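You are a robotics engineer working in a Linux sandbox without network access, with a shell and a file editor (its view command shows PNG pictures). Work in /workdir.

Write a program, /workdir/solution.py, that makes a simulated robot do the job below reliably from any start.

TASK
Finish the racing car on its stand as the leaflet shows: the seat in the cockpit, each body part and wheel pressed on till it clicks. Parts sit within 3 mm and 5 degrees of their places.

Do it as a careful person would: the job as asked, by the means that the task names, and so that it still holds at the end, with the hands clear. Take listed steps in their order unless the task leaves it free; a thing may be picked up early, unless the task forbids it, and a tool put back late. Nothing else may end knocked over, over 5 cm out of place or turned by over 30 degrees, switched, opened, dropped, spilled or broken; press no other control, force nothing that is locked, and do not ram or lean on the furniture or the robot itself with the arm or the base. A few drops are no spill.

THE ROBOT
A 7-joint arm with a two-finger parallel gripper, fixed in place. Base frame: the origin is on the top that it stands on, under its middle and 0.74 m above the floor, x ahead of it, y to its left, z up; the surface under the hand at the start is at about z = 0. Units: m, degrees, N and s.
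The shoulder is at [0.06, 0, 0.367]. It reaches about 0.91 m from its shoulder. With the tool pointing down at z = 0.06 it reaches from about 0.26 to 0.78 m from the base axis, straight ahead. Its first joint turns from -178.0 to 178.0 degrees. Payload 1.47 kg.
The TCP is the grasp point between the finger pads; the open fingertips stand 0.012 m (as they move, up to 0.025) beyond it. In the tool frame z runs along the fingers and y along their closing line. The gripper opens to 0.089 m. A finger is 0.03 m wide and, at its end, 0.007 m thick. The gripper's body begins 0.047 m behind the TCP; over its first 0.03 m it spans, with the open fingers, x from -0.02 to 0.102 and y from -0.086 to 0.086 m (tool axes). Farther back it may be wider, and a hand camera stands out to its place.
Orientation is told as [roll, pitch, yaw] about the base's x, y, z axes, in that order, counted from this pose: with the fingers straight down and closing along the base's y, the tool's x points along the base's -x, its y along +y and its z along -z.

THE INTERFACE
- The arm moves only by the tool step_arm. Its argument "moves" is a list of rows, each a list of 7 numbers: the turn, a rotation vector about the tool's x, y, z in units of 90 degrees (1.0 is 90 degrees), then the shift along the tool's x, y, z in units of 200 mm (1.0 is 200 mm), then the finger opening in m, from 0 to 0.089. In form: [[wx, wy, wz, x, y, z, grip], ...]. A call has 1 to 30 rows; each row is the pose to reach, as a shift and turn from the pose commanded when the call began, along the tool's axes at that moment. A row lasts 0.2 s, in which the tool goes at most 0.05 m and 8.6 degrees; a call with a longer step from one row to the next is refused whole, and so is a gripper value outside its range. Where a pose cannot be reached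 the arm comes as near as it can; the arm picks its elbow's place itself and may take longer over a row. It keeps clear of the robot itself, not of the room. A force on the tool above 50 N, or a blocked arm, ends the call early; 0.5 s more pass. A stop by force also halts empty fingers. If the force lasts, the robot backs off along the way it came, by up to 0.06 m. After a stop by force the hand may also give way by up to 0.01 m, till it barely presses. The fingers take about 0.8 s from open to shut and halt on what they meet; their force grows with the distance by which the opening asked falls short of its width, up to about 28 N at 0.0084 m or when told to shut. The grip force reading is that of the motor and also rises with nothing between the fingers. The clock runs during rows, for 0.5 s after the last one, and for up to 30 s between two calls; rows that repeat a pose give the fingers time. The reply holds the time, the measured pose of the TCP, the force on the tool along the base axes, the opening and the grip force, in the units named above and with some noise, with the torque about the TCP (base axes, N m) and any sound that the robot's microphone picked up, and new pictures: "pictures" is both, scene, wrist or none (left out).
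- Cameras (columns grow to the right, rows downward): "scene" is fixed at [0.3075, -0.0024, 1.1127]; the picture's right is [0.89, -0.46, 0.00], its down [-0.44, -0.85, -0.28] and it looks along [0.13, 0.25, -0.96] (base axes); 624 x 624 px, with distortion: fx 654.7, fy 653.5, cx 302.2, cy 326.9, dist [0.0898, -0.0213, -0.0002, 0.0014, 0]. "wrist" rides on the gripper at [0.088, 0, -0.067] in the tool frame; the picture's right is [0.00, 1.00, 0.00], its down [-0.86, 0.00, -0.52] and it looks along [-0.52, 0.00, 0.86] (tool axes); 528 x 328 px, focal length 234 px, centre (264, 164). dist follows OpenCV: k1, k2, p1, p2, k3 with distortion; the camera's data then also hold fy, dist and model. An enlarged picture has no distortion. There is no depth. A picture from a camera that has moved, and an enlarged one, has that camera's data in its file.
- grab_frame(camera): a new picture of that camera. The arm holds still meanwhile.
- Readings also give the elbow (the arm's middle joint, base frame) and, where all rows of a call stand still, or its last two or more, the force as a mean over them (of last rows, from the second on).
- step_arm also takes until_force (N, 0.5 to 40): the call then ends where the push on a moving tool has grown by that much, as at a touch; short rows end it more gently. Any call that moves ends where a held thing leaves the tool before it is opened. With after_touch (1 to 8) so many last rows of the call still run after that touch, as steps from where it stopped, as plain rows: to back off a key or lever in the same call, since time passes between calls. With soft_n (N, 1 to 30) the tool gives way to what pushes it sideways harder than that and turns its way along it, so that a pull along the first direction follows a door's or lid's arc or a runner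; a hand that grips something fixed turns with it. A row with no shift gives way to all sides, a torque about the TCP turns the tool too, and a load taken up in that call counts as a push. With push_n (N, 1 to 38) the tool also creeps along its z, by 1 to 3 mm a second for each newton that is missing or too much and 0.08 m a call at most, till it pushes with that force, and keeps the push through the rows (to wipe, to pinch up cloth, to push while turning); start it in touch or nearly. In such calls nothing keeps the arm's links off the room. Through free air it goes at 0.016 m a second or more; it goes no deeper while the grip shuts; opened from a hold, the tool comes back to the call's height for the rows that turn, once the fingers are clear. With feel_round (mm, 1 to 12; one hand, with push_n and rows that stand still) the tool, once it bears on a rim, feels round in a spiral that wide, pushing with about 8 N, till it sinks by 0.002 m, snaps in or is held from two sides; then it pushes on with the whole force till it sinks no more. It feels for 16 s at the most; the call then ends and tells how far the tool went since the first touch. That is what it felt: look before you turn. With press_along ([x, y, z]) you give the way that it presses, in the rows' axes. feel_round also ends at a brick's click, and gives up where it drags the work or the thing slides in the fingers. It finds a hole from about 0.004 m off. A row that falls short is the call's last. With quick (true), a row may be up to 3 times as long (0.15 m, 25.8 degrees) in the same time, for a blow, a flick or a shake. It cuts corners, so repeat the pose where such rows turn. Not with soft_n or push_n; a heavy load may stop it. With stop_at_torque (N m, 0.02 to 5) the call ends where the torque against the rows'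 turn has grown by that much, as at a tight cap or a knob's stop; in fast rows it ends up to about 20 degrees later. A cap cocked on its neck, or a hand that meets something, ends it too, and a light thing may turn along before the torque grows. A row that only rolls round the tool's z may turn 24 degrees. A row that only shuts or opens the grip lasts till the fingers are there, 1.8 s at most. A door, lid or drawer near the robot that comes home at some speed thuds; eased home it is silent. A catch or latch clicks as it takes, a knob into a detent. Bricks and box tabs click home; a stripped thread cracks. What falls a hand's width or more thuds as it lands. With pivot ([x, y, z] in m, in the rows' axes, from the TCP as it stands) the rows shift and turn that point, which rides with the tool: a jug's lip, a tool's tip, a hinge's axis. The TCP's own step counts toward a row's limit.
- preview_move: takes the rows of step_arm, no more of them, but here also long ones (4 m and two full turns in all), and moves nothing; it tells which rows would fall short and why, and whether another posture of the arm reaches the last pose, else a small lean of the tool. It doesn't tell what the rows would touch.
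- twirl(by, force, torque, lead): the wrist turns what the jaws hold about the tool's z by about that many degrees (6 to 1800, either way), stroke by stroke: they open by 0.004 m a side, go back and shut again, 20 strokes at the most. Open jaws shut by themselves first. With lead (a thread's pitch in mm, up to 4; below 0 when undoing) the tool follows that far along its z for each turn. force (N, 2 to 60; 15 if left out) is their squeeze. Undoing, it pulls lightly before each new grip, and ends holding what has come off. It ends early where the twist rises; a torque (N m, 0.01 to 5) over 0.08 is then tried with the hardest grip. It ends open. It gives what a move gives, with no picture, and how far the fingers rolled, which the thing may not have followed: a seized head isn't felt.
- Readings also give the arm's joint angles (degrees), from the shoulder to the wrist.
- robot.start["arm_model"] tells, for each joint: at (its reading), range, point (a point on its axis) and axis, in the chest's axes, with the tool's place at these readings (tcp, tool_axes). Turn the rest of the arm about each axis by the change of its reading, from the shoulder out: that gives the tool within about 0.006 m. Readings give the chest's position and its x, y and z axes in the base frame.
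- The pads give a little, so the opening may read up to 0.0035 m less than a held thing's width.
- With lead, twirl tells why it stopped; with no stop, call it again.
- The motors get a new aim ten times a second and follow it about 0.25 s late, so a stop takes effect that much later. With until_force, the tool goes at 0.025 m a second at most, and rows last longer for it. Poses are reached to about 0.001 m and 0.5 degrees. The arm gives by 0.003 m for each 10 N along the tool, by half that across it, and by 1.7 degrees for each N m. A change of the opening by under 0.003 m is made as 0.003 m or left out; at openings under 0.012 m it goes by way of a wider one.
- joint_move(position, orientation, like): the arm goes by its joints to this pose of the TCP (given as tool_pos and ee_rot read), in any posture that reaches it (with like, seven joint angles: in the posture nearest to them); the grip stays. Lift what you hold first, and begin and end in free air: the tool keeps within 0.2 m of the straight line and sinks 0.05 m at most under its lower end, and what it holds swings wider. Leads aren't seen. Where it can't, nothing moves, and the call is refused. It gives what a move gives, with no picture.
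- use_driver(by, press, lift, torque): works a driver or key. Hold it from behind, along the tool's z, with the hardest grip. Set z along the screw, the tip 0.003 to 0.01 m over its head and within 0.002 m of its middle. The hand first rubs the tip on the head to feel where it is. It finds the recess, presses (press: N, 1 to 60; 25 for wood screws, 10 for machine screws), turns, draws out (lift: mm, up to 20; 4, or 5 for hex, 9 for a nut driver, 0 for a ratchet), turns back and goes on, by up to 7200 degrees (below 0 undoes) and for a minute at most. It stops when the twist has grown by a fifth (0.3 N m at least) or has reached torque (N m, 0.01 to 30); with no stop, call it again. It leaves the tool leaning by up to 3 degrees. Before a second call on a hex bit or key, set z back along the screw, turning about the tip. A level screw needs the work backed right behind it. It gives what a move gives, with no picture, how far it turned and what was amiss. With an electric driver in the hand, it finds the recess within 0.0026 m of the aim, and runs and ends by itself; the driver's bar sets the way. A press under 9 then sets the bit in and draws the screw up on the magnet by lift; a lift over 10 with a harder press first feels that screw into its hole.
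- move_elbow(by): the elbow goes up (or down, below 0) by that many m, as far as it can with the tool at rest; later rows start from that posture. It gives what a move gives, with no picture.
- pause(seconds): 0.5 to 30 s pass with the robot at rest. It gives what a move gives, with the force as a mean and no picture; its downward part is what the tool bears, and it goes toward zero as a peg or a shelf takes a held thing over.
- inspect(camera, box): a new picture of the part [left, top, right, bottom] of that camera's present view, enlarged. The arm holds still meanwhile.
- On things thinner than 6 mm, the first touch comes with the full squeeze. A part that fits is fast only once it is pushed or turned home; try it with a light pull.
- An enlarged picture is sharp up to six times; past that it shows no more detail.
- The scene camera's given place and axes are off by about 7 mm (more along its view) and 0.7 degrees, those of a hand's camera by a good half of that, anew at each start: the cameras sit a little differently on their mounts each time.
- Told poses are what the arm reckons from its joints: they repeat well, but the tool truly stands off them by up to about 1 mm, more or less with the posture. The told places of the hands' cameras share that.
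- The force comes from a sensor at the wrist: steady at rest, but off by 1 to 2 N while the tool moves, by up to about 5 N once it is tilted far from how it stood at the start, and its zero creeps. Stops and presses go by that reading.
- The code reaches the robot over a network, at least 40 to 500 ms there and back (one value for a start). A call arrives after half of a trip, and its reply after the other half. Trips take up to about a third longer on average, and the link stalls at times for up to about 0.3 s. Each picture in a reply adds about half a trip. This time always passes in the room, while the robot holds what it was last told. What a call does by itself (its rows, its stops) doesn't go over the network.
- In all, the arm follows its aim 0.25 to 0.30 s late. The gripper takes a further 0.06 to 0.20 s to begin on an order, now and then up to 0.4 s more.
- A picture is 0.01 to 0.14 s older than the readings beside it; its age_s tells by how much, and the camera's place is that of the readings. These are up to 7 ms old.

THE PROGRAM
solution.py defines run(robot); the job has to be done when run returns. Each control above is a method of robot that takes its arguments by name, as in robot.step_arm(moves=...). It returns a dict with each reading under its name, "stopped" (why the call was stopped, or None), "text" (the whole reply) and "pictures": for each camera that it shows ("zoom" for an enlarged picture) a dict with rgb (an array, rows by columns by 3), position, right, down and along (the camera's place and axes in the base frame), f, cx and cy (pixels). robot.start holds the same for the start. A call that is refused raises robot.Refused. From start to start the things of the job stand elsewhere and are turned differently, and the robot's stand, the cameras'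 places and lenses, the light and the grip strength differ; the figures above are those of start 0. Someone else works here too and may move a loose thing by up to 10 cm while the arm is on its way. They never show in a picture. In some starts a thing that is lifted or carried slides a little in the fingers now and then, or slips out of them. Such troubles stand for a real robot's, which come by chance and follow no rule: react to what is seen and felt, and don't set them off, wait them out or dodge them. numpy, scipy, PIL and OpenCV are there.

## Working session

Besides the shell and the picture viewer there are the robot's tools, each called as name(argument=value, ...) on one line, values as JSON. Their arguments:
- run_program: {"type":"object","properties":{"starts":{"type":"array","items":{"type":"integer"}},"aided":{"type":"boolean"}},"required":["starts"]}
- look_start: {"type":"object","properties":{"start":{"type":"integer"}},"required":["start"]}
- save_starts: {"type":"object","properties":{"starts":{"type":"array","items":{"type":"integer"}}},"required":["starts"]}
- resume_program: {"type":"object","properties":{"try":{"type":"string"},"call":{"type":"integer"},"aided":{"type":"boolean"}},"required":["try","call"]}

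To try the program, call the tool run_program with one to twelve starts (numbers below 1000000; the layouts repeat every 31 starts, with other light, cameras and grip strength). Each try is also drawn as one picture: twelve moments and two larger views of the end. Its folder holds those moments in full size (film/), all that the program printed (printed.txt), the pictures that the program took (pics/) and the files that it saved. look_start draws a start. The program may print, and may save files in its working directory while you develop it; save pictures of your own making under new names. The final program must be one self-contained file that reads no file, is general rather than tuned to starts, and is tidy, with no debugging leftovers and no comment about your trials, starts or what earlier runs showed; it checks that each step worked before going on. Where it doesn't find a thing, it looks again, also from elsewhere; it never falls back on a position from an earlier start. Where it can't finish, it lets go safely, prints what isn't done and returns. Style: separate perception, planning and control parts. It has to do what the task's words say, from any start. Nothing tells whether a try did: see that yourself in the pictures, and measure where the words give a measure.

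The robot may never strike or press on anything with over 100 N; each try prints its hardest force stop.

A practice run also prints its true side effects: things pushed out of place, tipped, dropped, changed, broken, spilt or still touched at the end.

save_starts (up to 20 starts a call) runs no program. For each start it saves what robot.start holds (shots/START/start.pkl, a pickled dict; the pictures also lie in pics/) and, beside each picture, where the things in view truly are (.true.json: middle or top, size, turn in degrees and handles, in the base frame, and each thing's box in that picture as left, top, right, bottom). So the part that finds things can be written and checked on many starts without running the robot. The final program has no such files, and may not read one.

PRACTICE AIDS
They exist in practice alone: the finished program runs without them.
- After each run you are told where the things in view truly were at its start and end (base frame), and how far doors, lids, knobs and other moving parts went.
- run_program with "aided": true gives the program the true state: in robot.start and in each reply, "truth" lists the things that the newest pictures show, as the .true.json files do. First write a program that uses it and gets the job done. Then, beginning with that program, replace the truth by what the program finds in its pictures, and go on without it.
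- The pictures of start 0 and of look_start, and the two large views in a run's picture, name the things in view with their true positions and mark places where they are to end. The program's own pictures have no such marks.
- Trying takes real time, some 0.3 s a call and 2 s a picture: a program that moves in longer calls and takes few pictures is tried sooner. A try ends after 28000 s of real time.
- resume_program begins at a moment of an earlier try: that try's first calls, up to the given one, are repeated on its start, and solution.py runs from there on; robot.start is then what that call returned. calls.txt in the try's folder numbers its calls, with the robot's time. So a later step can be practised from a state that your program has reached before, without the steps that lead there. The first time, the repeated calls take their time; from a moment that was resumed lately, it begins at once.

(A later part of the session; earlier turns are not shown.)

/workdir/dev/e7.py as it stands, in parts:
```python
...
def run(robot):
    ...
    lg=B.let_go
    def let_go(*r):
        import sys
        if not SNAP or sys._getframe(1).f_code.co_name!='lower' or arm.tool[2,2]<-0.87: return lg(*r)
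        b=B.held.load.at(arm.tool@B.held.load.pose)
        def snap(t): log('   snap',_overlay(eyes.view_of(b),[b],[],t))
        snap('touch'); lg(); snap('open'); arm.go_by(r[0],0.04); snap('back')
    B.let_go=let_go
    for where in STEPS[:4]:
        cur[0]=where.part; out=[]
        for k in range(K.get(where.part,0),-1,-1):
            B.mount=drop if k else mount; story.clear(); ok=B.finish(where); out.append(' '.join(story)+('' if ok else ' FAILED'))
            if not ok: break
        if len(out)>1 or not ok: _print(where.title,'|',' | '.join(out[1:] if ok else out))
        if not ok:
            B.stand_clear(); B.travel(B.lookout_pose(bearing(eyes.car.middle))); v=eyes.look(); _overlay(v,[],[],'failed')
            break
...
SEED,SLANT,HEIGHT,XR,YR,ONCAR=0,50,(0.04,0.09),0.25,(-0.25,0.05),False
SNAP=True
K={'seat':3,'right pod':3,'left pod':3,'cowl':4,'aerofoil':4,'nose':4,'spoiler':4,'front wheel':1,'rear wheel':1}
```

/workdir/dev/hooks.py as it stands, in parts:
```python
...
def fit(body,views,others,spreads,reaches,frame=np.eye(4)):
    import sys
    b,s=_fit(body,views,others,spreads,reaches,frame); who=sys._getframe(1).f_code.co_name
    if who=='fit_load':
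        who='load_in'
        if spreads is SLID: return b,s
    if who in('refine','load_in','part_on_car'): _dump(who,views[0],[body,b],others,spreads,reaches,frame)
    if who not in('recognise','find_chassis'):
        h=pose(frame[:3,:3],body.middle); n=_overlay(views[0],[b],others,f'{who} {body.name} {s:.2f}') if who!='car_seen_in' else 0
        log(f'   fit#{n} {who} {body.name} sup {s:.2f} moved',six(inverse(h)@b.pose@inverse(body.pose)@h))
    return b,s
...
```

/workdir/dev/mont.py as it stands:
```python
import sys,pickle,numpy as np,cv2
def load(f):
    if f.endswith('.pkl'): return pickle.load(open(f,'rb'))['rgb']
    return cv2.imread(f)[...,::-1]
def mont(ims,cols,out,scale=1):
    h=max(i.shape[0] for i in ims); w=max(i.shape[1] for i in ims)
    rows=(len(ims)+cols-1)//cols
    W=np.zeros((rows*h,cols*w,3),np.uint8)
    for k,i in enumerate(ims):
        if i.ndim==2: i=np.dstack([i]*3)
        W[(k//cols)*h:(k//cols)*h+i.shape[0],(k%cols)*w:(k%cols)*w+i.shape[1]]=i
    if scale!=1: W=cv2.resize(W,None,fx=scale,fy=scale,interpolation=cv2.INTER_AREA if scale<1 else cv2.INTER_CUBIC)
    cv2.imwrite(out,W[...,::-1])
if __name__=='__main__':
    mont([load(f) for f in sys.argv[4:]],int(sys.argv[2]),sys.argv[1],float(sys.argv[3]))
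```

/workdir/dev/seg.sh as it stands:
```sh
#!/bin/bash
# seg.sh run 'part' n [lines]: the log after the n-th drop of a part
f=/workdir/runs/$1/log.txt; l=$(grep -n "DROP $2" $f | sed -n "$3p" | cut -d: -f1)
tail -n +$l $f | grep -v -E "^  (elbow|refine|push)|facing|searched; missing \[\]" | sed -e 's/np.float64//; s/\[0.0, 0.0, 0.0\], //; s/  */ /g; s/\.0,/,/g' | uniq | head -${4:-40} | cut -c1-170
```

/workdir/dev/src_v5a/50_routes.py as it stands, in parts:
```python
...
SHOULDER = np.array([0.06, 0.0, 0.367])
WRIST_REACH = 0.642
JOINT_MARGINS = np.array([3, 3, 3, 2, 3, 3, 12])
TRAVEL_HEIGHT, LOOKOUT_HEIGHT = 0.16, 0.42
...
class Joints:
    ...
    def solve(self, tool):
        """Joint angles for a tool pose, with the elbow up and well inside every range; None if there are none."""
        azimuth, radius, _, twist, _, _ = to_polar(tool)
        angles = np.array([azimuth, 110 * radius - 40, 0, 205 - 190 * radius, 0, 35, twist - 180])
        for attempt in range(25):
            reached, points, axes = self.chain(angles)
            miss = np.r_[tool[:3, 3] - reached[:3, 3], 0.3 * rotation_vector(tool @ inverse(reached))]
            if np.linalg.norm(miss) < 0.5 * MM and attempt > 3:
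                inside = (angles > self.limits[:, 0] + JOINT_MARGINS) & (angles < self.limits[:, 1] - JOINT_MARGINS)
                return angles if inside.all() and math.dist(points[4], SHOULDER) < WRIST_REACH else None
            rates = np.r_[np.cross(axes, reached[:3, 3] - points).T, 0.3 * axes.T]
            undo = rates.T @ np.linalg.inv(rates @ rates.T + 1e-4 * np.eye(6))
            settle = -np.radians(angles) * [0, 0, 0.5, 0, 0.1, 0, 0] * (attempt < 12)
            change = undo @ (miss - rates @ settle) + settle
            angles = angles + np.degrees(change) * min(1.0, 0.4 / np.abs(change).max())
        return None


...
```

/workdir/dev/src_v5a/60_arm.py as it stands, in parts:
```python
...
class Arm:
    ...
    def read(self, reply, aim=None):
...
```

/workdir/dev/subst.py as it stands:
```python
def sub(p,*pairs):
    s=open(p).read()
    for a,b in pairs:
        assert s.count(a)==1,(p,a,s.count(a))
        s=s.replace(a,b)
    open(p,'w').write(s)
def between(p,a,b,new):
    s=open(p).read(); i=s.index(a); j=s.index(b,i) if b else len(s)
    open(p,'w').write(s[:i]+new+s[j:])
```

```bash
cd /workdir; python3 - <<'E'
exec(open('dev/subst.py').read())
sub('src/50_routes.py',
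("WRIST_REACH = 0.642\n","# How far the wrist may be from the shoulder, and how near to the upright through it.\nWRIST_REACH, WRIST_NEAR = 0.642, 0.175\n"),
("""                return angles if inside.all() and math.dist(points[4], SHOULDER) < WRIST_REACH else None
""","""                reach = points[4] - SHOULDER
                return angles if inside.all() and math.hypot(*reach) < WRIST_REACH and math.hypot(*reach[:2]) > WRIST_NEAR else None
"""))
sub('dev/e7.py',("STEPS[:4]","STEPS"),("SNAP=True","SNAP=False"))
E
cd dev; ./build.sh; python3 t_plan.py; cd ..; dev/build.sh dev/hooks.py dev/e7.py
```

```text
0 cone:(1,-1,12,0,-9,0) stage; right front wheel:(5,1,0,0,0,0); left front wheel:(1,1,0,0,0,0); left rear wheel:(1,1,0,0,0,0) [2.8s]
1 spoiler:(0,-1,12,0,0,0); right front wheel:(1,-1,0,0,0,0); left front wheel:(1,1,0,0,0,0); right rear wheel:(0,-1,0,0,-3,0) [1.3s]
2 seat:(0,1,-12,0,0,0); pod:(4,1,0,9,0,0) draw20 stage; right front wheel:(5,1,0,0,0,0); left front wheel:(1,1,0,0,0,0) [1.8s]
3 cowl:(0,1,-24,0,0,0); aerofoil:(0,-1,-12,0,0,0) draw5; cone:(0,1,12,0,0,0); right front wheel:(5,1,0,0,0,0); left front wheel:(1,1,0,0,0,0) [1.6s]
4 seat:(0,1,0,0,-6,0); pod: draw25; cowl:(0,-1,0,9,0,0) stage; right front wheel:(1,-1,0,0,0,0); left front wheel:(1,1,0,0,0,0); right rear wheel:(0,-1,0,0,-3,0) [1.7s]
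5 aerofoil: draw20; spoiler:(0,1,12,0,0,0); right front wheel:(5,1,0,0,0,0); left front wheel:(1,1,0,0,0,0); left rear wheel:(1,1,0,0,0,0) [1.6s]
6 seat:(0,1,0,-9,0,0) stage; pod:(0,1,-12,0,0,0); aerofoil:(0,-1,-12,0,0,0); cone:(0,1,-12,0,0,0); spoiler:(0,1,12,0,0,0); right front wheel:(1,-1,0,0,0,0); left front wheel:(1,1,0,0,0,0) [1.9s]
7 pod:(0,1,-12,0,0,0); cowl:(0,1,-12,0,0,0); aerofoil:(0,-1,-12,0,0,0); spoiler:(0,1,12,0,0,0); right front wheel:(5,1,0,0,0,0); left front wheel:(1,1,0,0,0,0); left rear wheel:(1,1,0,0,0,0) [1.5s]
8 pod:(2,-1,0,0,0,0) stage; pod:(2,-1,-12,0,0,0) stage; cowl:(0,1,-12,0,0,0); right front wheel:(1,-1,0,0,0,0); left front wheel:(1,1,0,0,0,0) [1.8s]
9 seat:(0,1,12,0,0,0); cowl: draw15; aerofoil:(0,-1,-12,0,0,0); spoiler:(0,1,12,0,0,0); right front wheel:(1,-1,0,0,0,0); right rear wheel:(0,-1,0,0,-3,0) [1.5s]
10 pod:(2,-1,12,0,0,0) stage; pod:(4,1,-12,0,0,0) stage; spoiler:(0,-1,-12,0,0,0); right front wheel:(5,1,0,0,0,0); left front wheel:(1,1,0,0,0,0); left rear wheel:(1,1,0,0,-3,0) [2.0s]
11 seat:(0,1,36,0,6,0); cowl:(0,1,-12,0,0,0); aerofoil:(0,1,-12,0,0,0) draw15; spoiler:(0,1,12,0,0,0); right front wheel:(1,-1,0,0,0,0); left front wheel:(1,1,0,0,0,0); right rear wheel:(0,-1,0,0,-3,0) [2.4s]
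12 cowl:(2,1,-12,0,0,0) draw5 stage; aerofoil: draw10; cone:(0,1,-12,0,0,0); spoiler:(0,1,12,0,0,0); right front wheel:(5,1,0,0,0,0); left front wheel:(1,1,0,0,0,0); left rear wheel:(1,1,0,0,0,0) [1.5s]
13 pod:(2,1,0,0,0,0) stage; cowl:(0,-1,-12,0,0,0); aerofoil:(1,-1,-12,-9,0,0) stage; cone:(3,1,-36,-9,-14,20) stage; spoiler:(0,1,12,0,0,0); left front wheel:(1,1,0,0,0,0); left rear wheel:(1,1,0,0,0,0) [6.9s]
14 cowl:(0,-1,-12,0,0,0); right front wheel:(5,1,0,0,0,0); left front wheel:(1,1,0,0,0,0); left rear wheel:(1,1,0,0,0,0) [1.5s]
15 cowl:(1,-1,-12,9,0,0) stage; aerofoil:(0,-1,-12,0,0,0); spoiler:(0,-1,-12,0,0,0); right front wheel:(5,1,0,0,0,0); left front wheel:(1,1,-12,0,-3,0); left rear wheel:(1,1,0,0,0,0) [2.9s]
16 pod:(2,1,0,27,0,0) draw10 stage; cone:(0,-1,-12,0,0,0); spoiler:(0,-1,-12,0,0,0); right front wheel:(1,-1,0,0,0,0); left front wheel:(1,1,0,0,0,0); left rear wheel:(1,1,0,0,0,0) [2.9s]
17 pod:(0,1,-12,0,0,0); aerofoil:(3,-1,0,0,-14,0) draw10 stage; spoiler:(0,-1,-12,0,0,0); right front wheel:(5,1,0,0,0,0); left front wheel:(1,1,0,0,0,0); left rear wheel:(1,1,0,0,0,0) [2.4s]
18 pod:(4,1,0,0,0,0) stage; pod:(4,1,0,0,0,0) stage; aerofoil:(0,-1,-12,0,0,0); spoiler:(0,1,12,0,0,0); right front wheel:(5,1,0,0,0,0); left front wheel:(1,1,0,0,0,0); left rear wheel:(1,1,0,0,0,0) [2.1s]
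19 right side pod: BLOCKER spoiler True; aerofoil: draw15; cone:(0,-1,-24,0,0,0); spoiler:(0,1,12,0,0,0); right front wheel:(1,-1,0,0,0,0); left front wheel:(1,1,0,0,0,0); right rear wheel:(0,-1,0,0,-3,0) [9.3s]
20 cowl:(0,1,-12,0,0,0); spoiler:(0,-1,24,0,0,0); right front wheel:(1,-1,0,0,0,0); left front wheel:(1,1,0,0,0,0); right rear wheel:(1,-1,0,0,0,0) [1.8s]
21 pod:(0,-1,-12,0,0,0); pod:(3,-1,0,0,0,0) stage; aerofoil:(0,1,-12,0,0,0); spoiler:(0,1,12,0,0,0); right front wheel:(1,-1,0,0,0,0); left front wheel:(1,1,0,0,0,0); right rear wheel:(0,-1,0,0,-3,0) [1.6s]
22 cowl:(3,1,-12,0,0,0) draw5 stage; aerofoil:(1,1,-12,0,0,0) stage; right front wheel:(5,1,0,0,0,0); left front wheel:(1,-1,0,0,0,0); left rear wheel:(1,1,0,0,0,0) [2.3s]
23 seat:(0,-1,-12,0,0,0); pod:(4,1,-24,-9,-9,0) stage; aerofoil:(0,-1,-12,0,0,0); cone:(0,-1,-12,0,0,0); right front wheel:(5,1,0,0,0,0); left front wheel:(0,1,-12,0,-3,0); left rear wheel:(1,1,0,18,0,0) [3.6s]
24 pod:(0,1,-12,0,0,0); cowl:(0,1,-24,0,0,0) draw15; right front wheel:(5,1,0,0,0,0); left front wheel:(1,1,0,0,0,0) [1.5s]
25 spoiler:(0,1,12,0,0,0); right front wheel:(1,-1,0,0,0,0); left front wheel:(1,1,0,0,0,0); right rear wheel:(0,-1,0,0,-3,0) [1.5s]
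26 aerofoil:(0,-1,-12,0,0,0); right front wheel:(1,-1,0,0,0,0); left front wheel:(1,1,0,0,0,0); right rear wheel:(1,-1,0,0,0,0) [1.6s]
27 seat:(0,1,0,0,6,0); pod:(3,-1,0,0,0,0) stage; cowl:(0,-1,-12,0,0,0); aerofoil:(0,-1,-12,0,0,0); spoiler:(0,-1,-12,0,0,0); right front wheel:(5,1,0,0,0,0); left front wheel:(1,1,0,0,0,0); left rear wheel:(1,1,0,0,0,0) [1.8s]
28 seat:(0,1,0,0,-6,0); pod:(3,-1,-24,9,0,0) stage; aerofoil:(1,1,-12,0,0,0) stage; right front wheel:(5,1,0,0,0,0); left front wheel:(1,1,0,0,0,0); left rear wheel:(1,1,0,0,0,0) [2.6s]
29 seat:(0,1,0,0,-6,0); pod:(0,-1,-12,0,0,0) stage; cowl:(0,1,-12,0,0,0); cone:(4,-1,0,0,0,0) draw15 stage; right front wheel:(5,1,0,0,0,0); left front wheel:(1,1,0,0,0,0); left rear wheel:(1,1,0,0,0,0) [2.3s]
30 cowl:(0,-1,-24,0,0,0); spoiler:(0,1,12,0,0,0); right front wheel:(5,1,0,0,0,0); left front wheel:(1,1,0,0,0,0); left rear wheel:(1,1,0,0,0,0) [1.7s]
```

run_program(starts=[2,7], aided=true)

```text
start 2: the program ran to its end; ended at 1933 s after 1158 calls; force stops 0; side effects: none; picture: runs/040_start2/film.png
truly, at the start (base frame, m): racing seat middle [0.19, 0.248, 0.018], turned -37.0 degrees; front aerofoil middle [0.468, 0.084, 0.008], turned -136.0 degrees; nose cone middle [0.5, 0.296, 0.009], turned -62.0 degrees; left side pod middle [0.015, 0.461, 0.012], turned 134.0 degrees; right side pod middle [0.347, 0.178, 0.012], turned -66.0 degrees; engine cowl middle [0.462, 0.2, 0.018], turned 85.0 degrees; tail spoiler middle [0.69, 0.33, 0.021], turned 78.0 degrees; yellow-ringed slick tyre middle [0.156, 0.375, 0.024], turned 0.0 degrees; red-ringed slick tyre middle [0.08, 0.375, 0.024], turned 0.0 degrees; yellow-ringed slick tyre middle [0.484, 0.375, 0.024], turned 0.0 degrees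; red-ringed slick tyre middle [0.56, 0.375, 0.024], turned 0.0 degrees; car leaflet middle [0.325, 0.563, 0.133], turned 0.0 degrees
truly, at the end (base frame, m): racing seat middle [0.32, 0.3, 0.056], turned 0.0 degrees; front aerofoil middle [0.468, 0.085, 0.008], turned -136.0 degrees; nose cone middle [0.5, 0.298, 0.009], turned -64.0 degrees; left side pod middle [0.292, 0.333, 0.046], turned 0.0 degrees; right side pod middle [0.349, 0.333, 0.046], turned 0.0 degrees; engine cowl middle [0.741, 0.05, 0.012], turned 160.0 degrees; tail spoiler middle [0.69, 0.33, 0.021], turned 78.0 degrees; yellow-ringed slick tyre middle [0.156, 0.375, 0.024], turned 0.0 degrees; red-ringed slick tyre middle [0.081, 0.375, 0.024], turned 0.0 degrees; yellow-ringed slick tyre middle [0.484, 0.375, 0.024], turned 0.0 degrees; red-ringed slick tyre middle [0.56, 0.375, 0.024], turned 0.0 degrees; car leaflet middle [0.325, 0.563, 0.133], turned 0.0 degrees
seat | 1 >0/17 !it_slipped_out_of_the_fingers 1 >0/17 !it_slipped_out_of_the_fingers 1p >1/0 1 >0/37 1 >0/14 0 | 2 >0/15 0 | 1 >1/0 1 >0/7 0
right side pod | 3 >0/17 0 | 1 >0/33 1 >0/16 0 | 3 >0/22 0
left side pod | 2 >4/0 4 >0/34 0 | 2 >3/0 3 >0/18 0 | 2 >1/9 1 >0/17 0
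engine cowl | 0 | 2 >0/26 2 >0/28 !it_slipped_out_of_the_fingers 2 >0/28 2 !it_slipped_out_of_the_fingers 2 >0/33 !no_grip_is_to_be_had !been_moved !no_grip_is_to_be_had !no_grip_is_to_be_had !no_grip_is_to_be_had !been_moved !no_grip_is_to_be_had FAILED

start 7: the program ran to its end; ended at 1553 s after 949 calls; force stops 0; side effects: none; picture: runs/040_start7/film.png
truly, at the start (base frame, m): racing seat middle [0.696, 0.265, 0.018], turned 64.0 degrees; front aerofoil middle [0.239, 0.229, 0.008], turned 144.0 degrees; nose cone middle [0.497, 0.203, 0.009], turned 118.0 degrees; left side pod middle [0.305, 0.046, 0.012], turned -142.0 degrees; right side pod middle [0.71, 0.084, 0.012], turned 50.0 degrees; engine cowl middle [0.065, 0.332, 0.018], turned -26.0 degrees; tail spoiler middle [0.466, 0.297, 0.021], turned -97.0 degrees; yellow-ringed slick tyre middle [0.206, 0.325, 0.024], turned 0.0 degrees; red-ringed slick tyre middle [0.13, 0.325, 0.024], turned 0.0 degrees; yellow-ringed slick tyre middle [0.534, 0.325, 0.024], turned 0.0 degrees; red-ringed slick tyre middle [0.61, 0.325, 0.024], turned 0.0 degrees; car leaflet middle [0.348, 0.513, 0.133], turned 1.0 degrees
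truly, at the end (base frame, m): racing seat middle [0.37, 0.25, 0.056], turned -1.0 degrees; front aerofoil middle [0.239, 0.229, 0.008], turned 144.0 degrees; nose cone middle [0.468, 0.215, 0.009], turned 108.0 degrees; left side pod middle [0.342, 0.283, 0.046], turned 0.0 degrees; right side pod middle [0.399, 0.283, 0.046], turned 0.0 degrees; engine cowl middle [0.45, 0.081, 0.007], turned 71.0 degrees; tail spoiler middle [0.466, 0.297, 0.021], turned -97.0 degrees; yellow-ringed slick tyre middle [0.206, 0.325, 0.024], turned 0.0 degrees; red-ringed slick tyre middle [0.13, 0.325, 0.024], turned 0.0 degrees; yellow-ringed slick tyre middle [0.534, 0.325, 0.024], turned 0.0 degrees; red-ringed slick tyre middle [0.61, 0.325, 0.024], turned 0.0 degrees; car leaflet middle [0.348, 0.513, 0.133], turned 1.0 degrees
seat | 1 >0/37 0 | 1 >0/14 !it_slipped_out_of_the_fingers 4 >0/25 0 | 0
right side pod | 1 >0/18 0 | 2 >4/0 4 >0/34 0 | 0
left side pod | 0 | 4 >0/18 0 | 2p >3/0 3 >0/18 0
engine cowl | 0 | 1 >0/25 3 >0/52 0 | 0 | 3 !been_moved !been_moved 3 !been_moved 3 !been_moved !been_moved !been_moved !been_moved !been_moved !been_moved !been_moved !been_moved !been_moved FAILED
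```

```bash
cd /workdir; dev/seg.sh 040_start2 'seat' 1 60; echo; dev/seg.sh 040_start2 'cowl' 2 110
```

```text
 DROP seat [ 28.88 -223.56 70.38 -68.9 -30.46 -162.92]
== seat True call 54 t 69.7
 travel -> [ 16.3 0.44 0.42 180. 0. -27. ] j [33, -28, -14, 138, -12, 44, 9.0] call 56
 fit#96 <genexpr> seat sup 1.00 moved [ 0.12 0.45 -0.05 -0.29 0.7 6.3 ]
 fit#97 <genexpr> seat sup 0.39 moved [ 1.11 -0.93 -0.11 -1.65 2.03 -0.85]
 fit#98 <genexpr> seat sup 0.52 moved [ 0.3 0.79 0.02 -4.52 -0.87 -7.21]
 fit#99 <genexpr> seat sup 0.33 moved [ 0.15 0.69 -0. 0. -0. -8.44]
 fit#100 <genexpr> seat sup 0.57 moved [ 1.73 -1.64 -0.04 -1.2 1.3 -4.47]
 fit#101 <genexpr> seat sup 0.56 moved [-0.45 1.07 0.11 -0.7 2.67 6.62]
 fit#102 <genexpr> seat sup 0.29 moved [ 1.51 -0.48 -0. -0.32 -0.12 2.73]
 fit#103 <genexpr> seat sup 0.46 moved [-0.57 0.35 -0. -0. 0.02 6.4 ]
 fit#104 <genexpr> seat sup 0.76 moved [-1.84 -1.47 -8.3 -5.61 11.93 7.39]
 fit#105 <genexpr> seat sup 0.73 moved [-2.56 -1.32 -9.88 15.81 1.67 -2.72]
 fit#106 <genexpr> seat sup 1.00 moved [-3.61 -2.95 -7.02 -5.87 30.05 -8.51]
 fit#107 <genexpr> seat sup 1.00 moved [ -2.06 -2.48 -7.54 -30.08 -0.95 6.28]
 fit#108 <genexpr> seat sup 0.32 moved [ 2.69 2.23 6.33 3.41 -2.94 -6.97]
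 fit#109 <genexpr> seat sup 0.48 moved [ 2.01 2.84 8.67 11.28 4.14 8.86]
 fit#110 <genexpr> seat sup 0.59 moved [ -8.9 -3.57 -23.94 -5.96 -0.76 -6.54]
 fit#111 <genexpr> seat sup 0.36 moved [ -0.56 -1.87 -5.34 -30.3 6.18 -0.79]
 rec#112 [0.363, 0.018, 0.015] ('seat', [0.3547, 0.03, 0.0098], -83.7, 0, 1.0)
 pick seat ((3, -1, -12, 0, 14, 0), 0.0457, False)
 travel -> [ -2.03 0.3 0.11 261.74 11.77 2.44] j [18, 1, -23, 159, 29, 26, 52.0] call 62
 fit#113 refine seat sup 1.00 moved [-0.32 -0.27 0.14 -0.13 -0.64 -0.12]
 pick seat ((3, -1, -12, 0, 14, 0), 0.0457, False)
 close_on (3, -1, -12, 0, 14, 0) 0.0317
 fit#114 refine seat sup 1.00 moved [ 0.34 -0.23 -0.09 -0.02 -0.23 -0.14]
 fit#115 load_in seat sup 0.74 moved [ 0.63 -0.57 0.03 0.02 0.01 0.07]
 opening 0.032
 stance to 0 fall 17 lean 60 side -0.02 x 0.87
 call 75 step_arm {} stopped in row 4: the held thing left the tool | force: [0, 0.4, 0.5] / gripper_width: 0.0179
 ! follow it slipped out of the fingers
 ! travel it slipped out of the fingers
 ! set_down it slipped out of the fingers
>> seat: it slipped out of the fingers
 travel -> [ 1.29 0.44 0.42 180. -0. -27. ] j [24, -29, -19, 137, -15, 44, 12.0] call 80
 fit#116 <genexpr> seat sup 0.99 moved [ 0.23 -0.55 -0.16 0.37 0.87 1.23]
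 fit#117 <genexpr> seat sup 0.65 moved [-0.32 0.46 0.01 0.54 0.35 1.06]
 fit#118 <genexpr> seat sup 0.15 moved [ 1.24 0.54 0. -1.32 -1.34 3.18]
 fit#119 <genexpr> seat sup 0.17 moved [ 2.44 -0.82 0.01 -1.17 0.44 0.17]
 fit#120 <genexpr> seat sup 0.18 moved [-1.83 0.9 -0. -0.94 -1.3 8.02]
 fit#121 <genexpr> seat sup 0.25 moved [ 0.4 0.71 -0. -0. -0. -2.93]
 fit#122 <genexpr> seat sup 0.30 moved [ 6.42 2.54 -0.12 1.6 1.77 -21.7 ]
 fit#123 <genexpr> seat sup 0.32 moved [ 5.58 2.34 -0.01 -0. -0. -20.49]
 fit#124 <genexpr> seat sup 0.81 moved [-2.44 0.53 -7.68 0.03 9.75 2.33]
 fit#125 <genexpr> seat sup 1.00 moved [-2.49 -0.37 -5.92 21.32 21.96 1.22]
 fit#126 <genexpr> seat sup 0.47 moved [ 0.22 -0.43 1.3 -2.33 -4.9 0.59]
 fit#127 <genexpr> seat sup 0.83 moved [-0.44 -0.72 -0.75 15.46 -8.02 -9.94]
 fit#128 <genexpr> seat sup 0.99 moved [ -3.23 0.71 -10.54 -21.01 21.55 1.4 ]
 fit#129 <genexpr> seat sup 0.59 moved [-11.37 2.37 -27.93 19.62 12.66 0.17]
 fit#130 <genexpr> seat sup 0.46 moved [-2.28 -0.86 0.64 14.98 3.69 3.3 ]
 fit#131 <genexpr> seat sup 0.62 moved [ -1.71 0.03 -3.65 -17.32 23.92 2.08]
 rec#132 [0.356, 0.06, 0.015] ('seat', [0.3425, 0.0653, 0.01], -43.8, -0.02, 0.99)
 pick seat ((3, -1, -12, 0, 14, 0), 0.0457, False)
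 travel -> [ 6.82 0.31 0.11 230.62 9.06 7.88] j [23, 5, -19, 153, 20, 33, 30.0] call 86
 fit#133 refine seat sup 1.00 moved [ 0.43 0.54 0.23 -0.78 -1.22 -0.22]
 pick seat ((3, -1, -12, 0, 14, 0), 0.0457, False)
 close_on (3, -1, -12, 0, 14, 0) 0.0317
 fit#134 refine seat sup 1.00 moved [ 0.08 -0.55 -0.09 0.42 0.28 0.05]
 fit#135 load_in seat sup 0.90 moved [0.64 0.28 0.05 0.04 0.02 0.18]
 opening 0.032
tail: invalid number of lines: ‘+’
```

```bash
cd /workdir; dev/seg.sh 040_start7 'cowl' 4 60
```

```text
tail: invalid number of lines: ‘+’
```

```bash
cd /workdir; ls -la runs/040_start2 | head -12; ls runs/040_start2 | wc -l; grep -c . runs/040_start2/log.txt; grep -n "DROP" runs/040_start2/log.txt; tail -3 runs/040_start2/log.txt | cut -c1-200
```

```text
total 73920
drwxr-xr-x  4 agent agent    28672 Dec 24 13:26 .
drwxr-xr-x 96 agent agent     4096 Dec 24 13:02 ..
-rw-r--r--  1 agent agent    25579 Jan  1  1970 calls.txt
drwxr-xr-x  2 agent agent     4096 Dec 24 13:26 film
-rw-r--r--  1 agent agent  1447491 Jan  1  1970 film.png
-rw-r--r--  1 agent agent 20282067 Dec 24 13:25 fits.pkl
-rw-r--r--  1 agent agent   131605 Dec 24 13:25 log.txt
-rw-r--r--  1 agent agent    54833 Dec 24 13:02 o001.jpg
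-rw-r--r--  1 agent agent    55012 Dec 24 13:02 o002.jpg
-rw-r--r--  1 agent agent    55235 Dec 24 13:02 o003.jpg
-rw-r--r--  1 agent agent    54913 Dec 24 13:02 o004.jpg
1081
1731
120:  DROP seat [  28.88 -223.56   70.38  -68.9   -30.46 -162.92]
324:  DROP seat [-113.77    6.8    65.48    4.36   22.06  -45.15]
393:  DROP seat [-93.41 -46.15  56.48 -39.67   9.09  91.5 ]
565:  DROP right pod [-215.2   -14.96  101.92  -21.58  -30.5    52.24]
636:  DROP right pod [-101.68   -3.06   83.83  -20.25    3.45  172.94]
744:  DROP right pod [  39.67 -209.4    70.92   19.43  -11.12  105.82]
836:  DROP left pod [ 94.43 -24.19  87.   -50.1   12.74  -8.46]
919:  DROP left pod [  33.01 -205.84   76.75    4.03    9.5   127.71]
1005:  DROP left pod [  49.93 -208.79   80.64  -13.2    27.    -43.91]
1138:  DROP cowl [ 171.03 -138.72   91.36  -23.69   -5.5    84.64]
  elbow [35.0, -29.0, 13.0, 138.0, 11.0, 43.0, -8.0] [0. 0. 0. 0. 0. 0.] t: 1931.3
  travel -> [ 50.28   0.44   0.42 180.     0.   -27.  ] j [35.0, -29.0, 13.0, 138.0, 11.0, 43.0, -8.0] call 1155
  travel -> [ 50.37   0.42   0.42 179.97   0.     0.  ] j [32.0, -12.0, 16.0, 113.0, 3.0, 78.0, -3.0] call 1158
```

```bash
cd /workdir; sed -i 's/grep -v -E "^  (elbow|refine|push)|facing/grep -v -E "genexpr|^  (elbow|refine|push)|facing/' dev/seg.sh; python3 - <<'E'
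exec(open('dev/subst.py').read())
sub('dev/hooks.py',("    if who=='fit_load':","    if who=='<genexpr>': return b,s\n    if who=='fit_load':"))
E
dev/seg.sh 040_start2 'cowl' 1 130 | grep -v -E "^ (pick|travel)"
```

```text
 DROP cowl [ 171.03 -138.72 91.36 -23.69 -5.5 84.64]
== engine cowl True call 902 t 1430.0
 rec#631 [0.452, 0.231, 0.015] ('cowl', [0.4383, 0.2202, 0.0143], 178.1, -0.04, 0.98)
 fit#632 refine cowl sup 0.93 moved [-0.06 0.76 -0.84 1.15 -0.29 -0.1 ]
 close_on (4, 1, 0, 0, 0, 0) 0.0352
 fit#633 refine cowl sup 0.97 moved [-0. 0.16 -0.59 -0.15 -0.51 -0.07]
 fit#634 load_in cowl sup 0.79 moved [-0.44 0.81 -0.01 0.03 -0.03 -0.03]
 opening 0.0346
 stance to 0 fall 26 lean 66 side 0.90 x 0.19
 call 928 step_arm {'until_force': 3.5} stopped in row 21: FORCE | force: [0.6, 1.2, 1.4] / gripper_width: 0.0339
 set down
 rec#651 [0.603, 0.01, 0.015] ('cowl', [0.5886, 0.0217, 0.0129], 97.4, 0.1, 0.92)
 fit#652 refine cowl sup 0.99 moved [ 1.09 0.6 -1.13 7.54 -4.53 1. ]
 close_on (6, 1, -12, 0, 0, 0) 0.0325
 fit#653 refine cowl sup 0.98 moved [-0.32 -0.13 -0.83 0.78 0.09 -0.01]
 fit#654 load_in cowl sup 0.94 moved [ 0.13 -0.47 0.08 -0.01 -0.02 -0.89]
 opening 0.0314
 stance to 0 fall 28 lean 65 side 0.88 x 0.23
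 call 954 step_arm {} stopped in row 6: the held thing left the tool | force: [-0.1, 1.7, 0.9] / gripper_width: 0.0182
 ! follow it slipped out of the fingers
 ! travel it slipped out of the fingers
 ! set_down it slipped out of the fingers
>> engine cowl: it slipped out of the fingers
 rec#671 [0.568, 0.122, 0.015] ('cowl', [0.5498, 0.1227, 0.0143], 132.8, -0.04, 0.99)
 fit#672 refine cowl sup 0.99 moved [ 0.77 1.17 -0.99 1.42 -1.92 -0.35]
 close_on (5, 1, 0, 0, 0, 0) 0.0352
 fit#673 refine cowl sup 0.99 moved [-0.35 -0.34 -0.29 -0.25 -0.09 0.02]
 fit#674 load_in cowl sup 0.72 moved [ 0.43 0.98 0.04 0.05 -0.04 0.13]
 opening 0.0346
 stance to 0 fall 28 lean 68 side 0.88 x 0.29
 call 979 step_arm {'until_force': 3.5} stopped in row 19: FORCE | force: [0.4, 1.1, 1.9] / gripper_width: 0.0346
 set down
 rec#691 [0.584, 0.064, 0.015] ('cowl', [0.5678, 0.0726, 0.0142], 109.7, -0.05, 1.0)
 fit#692 refine cowl sup 1.00 moved [ 0.77 0.3 -0.8 -0.11 -1.42 -0.11]
 close_on (4, 1, 0, 0, 0, 0) 0.0352
 fit#693 refine cowl sup 1.00 moved [-0.25 0.18 -0.57 -0.42 -0.02 0.01]
 fit#694 load_in cowl sup 0.88 moved [ 0.14 1.14 0.02 0.04 -0.02 0.07]
 opening 0.0339
 call 1004 step_arm {'until_force': 6.0} stopped in row 6: the held thing left the tool | force: [0.2, 1, 0.9] / gripper_width: 0.0208
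 ! follow it slipped out of the fingers
>> engine cowl: it slipped out of the fingers
 rec#711 [0.586, 0.082, 0.015] ('cowl', [0.5713, 0.0924, 0.0142], 103, -0.05, 1.0)
 fit#712 refine cowl sup 0.99 moved [ 0.54 0.09 -1.17 -0.43 -0.87 -0.11]
 close_on (7, 1, 0, 0, 9, 0) 0.0325
 fit#713 refine cowl sup 0.99 moved [-0.26 0.1 -0.27 -0.46 0.12 0.03]
 fit#714 load_in cowl sup 0.93 moved [-0.41 0.14 0.06 0.04 -0.04 -2.27]
 opening 0.0339
 stance to 0 fall 33 lean 66 side 0.82 x 0.41
 call 1029 step_arm {'until_force': 3.5} stopped in row 19: FORCE | force: [0.7, 0.7, 1.6] / gripper_width: 0.0339
 set down
 rec#731 [0.095, 0.001, 0.015] None
 forgot front wheel 732
 rec#749 [0.095, 0.005, 0.015] None
 rec#758 [0.142, 0.386, 0.015] ('front wheel', [0.1533, 0.3756, 0.0218], -179.8, 1, 0.94)
 rec#775 [0.607, 0.671, 0.015] ('cowl', [0.5961, 0.6951, 0.0147], -115.3, -0.04, 0.47)
>> engine cowl: no grip is to be had
 rec#776 [0.51, -0.15, 0.015] None
 rec#793 [0.19, -0.181, 0.015] ('cowl', [0.1819, -0.1853, 0.0145], -11.3, -0, 0.43)
 fit#794 refine cowl sup 0.00 moved [ 0.4 4.39 0.02 -0.19 -0.05 2.74]
 rec#811 [0.19, -0.189, 0.015] None
 rec#828 [0.032, -0.096, 0.015] None
 rec#845 [0.728, 0.017, 0.015] None
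 rec#862 [0.763, 0.083, 0.015] None
>> engine cowl: it has been moved
 rec#879 [0.113, -0.006, 0.015] ('cowl', [0.0889, -0.024, 0.0147], -163.6, -0.02, 0.52)
>> engine cowl: no grip is to be had
 rec#896 [0.026, -0.114, 0.015] None
 rec#913 [0.79, 0.067, 0.015] None
 rec#914 [0.615, -0.158, 0.015] None
 rec#931 [0.111, 0.008, 0.015] ('cowl', [0.1151, 0.0036, 0.0284], 161.7, -0.53, 0.69)
>> engine cowl: no grip is to be had
 rec#948 [-0.135, 0.217, 0.015] None
 rec#949 [-0.091, 0.286, 0.015] None
 rec#950 [-0.147, 0.284, 0.015] None
 rec#967 [0.114, -0.011, 0.015] None
 rec#968 [0.486, -0.154, 0.015] None
 rec#985 [0.6, 0.668, 0.015] ('cowl', [0.5838, 0.6977, -0.0], 91.1, 1, 0.95)
>> engine cowl: no grip is to be had
 rec#986 [0.509, -0.148, 0.015] None
 rec#1003 [0.186, -0.181, 0.015] ('cowl', [0.1806, -0.1786, 0.0144], -11.2, -0, 0.41)
 fit#1004 refine cowl sup 0.00 moved [-0.07 2.03 0.01 -0.06 -0.09 2.36]
 rec#1021 [0.189, -0.182, 0.015] None
 rec#1038 [0.038, -0.096, 0.015] None
 rec#1055 [0.767, 0.094, 0.015] None
>> engine cowl: it has been moved
 rec#1072 [0.113, -0.006, 0.015] ('cowl', [0.1114, 0.0121, 0.028], 24.1, -0.59, 0.84)
```

```bash
cd /workdir; dev/seg.sh 040_start7 'cowl' 3 50
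```

```text
 DROP cowl [ 131.93 -170.31 111.8 -77.36 45.92 -154.43]
== engine cowl True call 732 t 1095.5
 travel -> [ 11.66 0.44 0.42 180. 0. -27. ] j [8, -28, 4, 138, 2, 43, -2.0] call 734
 forgot nose 580
 rec#597 [0.447, 0.079, 0.015] ('cowl', [0.453, 0.077, -0.0001], -105.7, 1, 0.88)
 rec#600 [0.464, 0.211, 0.015] ('nose', [0.4699, 0.2147, 0.0002], 107.7, 1, 1.0)
 pick cowl ((0, 1, 0, 0, 0, 0), 0.0433, True)
 travel -> [ 12.47 0.38 0.12 208.15 -0.09 0.05] j [3, 9, 9, 147, -4, 24, 31.0] call 741
 fit#601 refine cowl sup 0.58 moved [-0.24 -0.61 -0.03 0.01 -0.02 0.13]
 rec#618 [0.452, 0.08, 0.018] ('cowl', [0.4559, 0.077, 0.0233], -107, -0.94, 0.95)
 pick cowl ((1, 1, -12, 0, 0, 0), 0.0433, False)
 travel -> [ 17.32 0.35 0.11 31.12 -12.5 -6.39] j [8, 5, 10, 155, -46, 19, -105.0] call 747
 fit#619 refine cowl sup 0.57 moved [ 0.49 1.47 -1.05 4.54 -1.51 -0.94]
 rec#635 [0.45, 0.08, 0.02] None
 pick cowl ((1, 1, -24, 0, 0, 0), 0.0433, False)
 travel -> [ 18.44 0.33 0.11 33.44 -15.42 -18.56] j [-6, 4, 22, 158, -95, 16, -56.0] call 752
 fit#636 refine cowl sup 0.63 moved [ 0.93 0.12 0.29 6.63 -1.73 -2.64]
 rec#641 [0.451, 0.082, 0.018] None
 pick cowl ((1, 1, -24, 9, -9, 0), 0.0433, False)
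 close_on (1, 1, -24, 9, -9, 0) 0.0293
 fit#642 refine cowl sup 0.45 moved [ 0.37 -0.13 0.1 0.79 -0.1 -0.06]
 rec#643 [0.452, 0.082, 0.019] None
 opening 0.0429
>> engine cowl: it has been moved
 travel -> [ 11.81 0.44 0.42 180. -0. -27. ] j [-7, -29, 16, 137, 13, 44, -9.0] call 760
 rec#660 [0.447, 0.079, 0.015] ('cowl', [0.453, 0.0771, -0.0001], -105.7, 1, 0.88)
 pick cowl ((0, 1, -12, 0, 0, 0), 0.0433, True)
 travel -> [ 11.08 0.4 0.12 206.77 5.31 10.76] j [-10, 18, 19, 133, -1, 41, 25.0] call 766
 fit#661 refine cowl sup 0.57 moved [-1.41 -0.1 0.42 0.03 0.03 0.35]
 rec#678 [0.452, 0.081, 0.018] ('cowl', [0.4563, 0.0771, 0.023], -107, -0.93, 0.94)
 pick cowl ((1, 1, -24, 0, 0, 0), 0.0433, False)
 travel -> [ 19.12 0.33 0.11 31.81 -19.12 -16.22] j [-17, 5, 38, 158, -84, 22, -66.0] call 773
 fit#679 refine cowl sup 0.47 moved [ 0.51 1.45 -0.72 3.82 -2.57 -0.39]
 rec#685 [0.45, 0.08, 0.02] None
 rec#698 [0.46, 0.075, 0.015] None
>> engine cowl: it has been moved
 travel -> [ 11.65 0.44 0.42 180. -0. -27. ] j [-5, -29, 14, 138, 11, 44, -9.0] call 780
 rec#715 [0.447, 0.079, 0.015] ('cowl', [0.4534, 0.077, -0.0001], -105.7, 1, 0.88)
 pick cowl ((0, -1, 0, 0, 0, 0), 0.0433, True)
 travel -> [12.46 0.38 0.12 28.17 -0.09 0.05] j [17, 9, -4, 147, 2, 24, -153.0] call 786
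 fit#716 refine cowl sup 0.37 moved [ 7.86 -1.4 -0. 0.01 0.02 0.42]
 rec#733 [0.452, 0.08, 0.018] ('cowl', [0.4633, 0.0875, 0.0151], -118.1, -0.05, 0.42)
 rec#750 [0.447, 0.081, 0.015] ('cowl', [0.4793, 0.086, 0.0152], -113.3, -0.05, 0.68)
 pick cowl ((7, 1, -12, 0, 0, 0), 0.0465, False)
 travel -> [ 8.29 0.43 0.12 211.1 8.86 8.66] j [23, 20, -18, 129, 22, 44, 11.0] call 793
 fit#751 refine cowl sup 0.45 moved [-6.05 -0.54 0.29 0.93 5.18 -5.82]
 rec#768 [0.473, 0.083, 0.013] ('cowl', [0.454, 0.077, 0.0267], -107.7, -0.95, 0.9)
 pick cowl ((1, 1, -36, 9, -14, 0), 0.0433, False)
 travel -> [ 18.89 0.33 0.1 40.2 -20.74 -29.56] j [25, 5, 0, 160, -119, 26, -17.0] call 801
 fit#769 refine cowl sup 0.77 moved [ 3.52 -0.76 -4.77 -4.25 8.11 3.19]
```

```bash
cd /workdir/dev; r=../runs/040_start7; s=../runs/040_start2; python3 mont.py ../v/a.png 3 1 $r/o597.jpg $r/o618.jpg $r/o619.jpg $r/o636.jpg $r/o769.jpg $s/o714.jpg $s/o862.jpg $s/o913.jpg $s/o985.jpg
```

```text
(no output)
```

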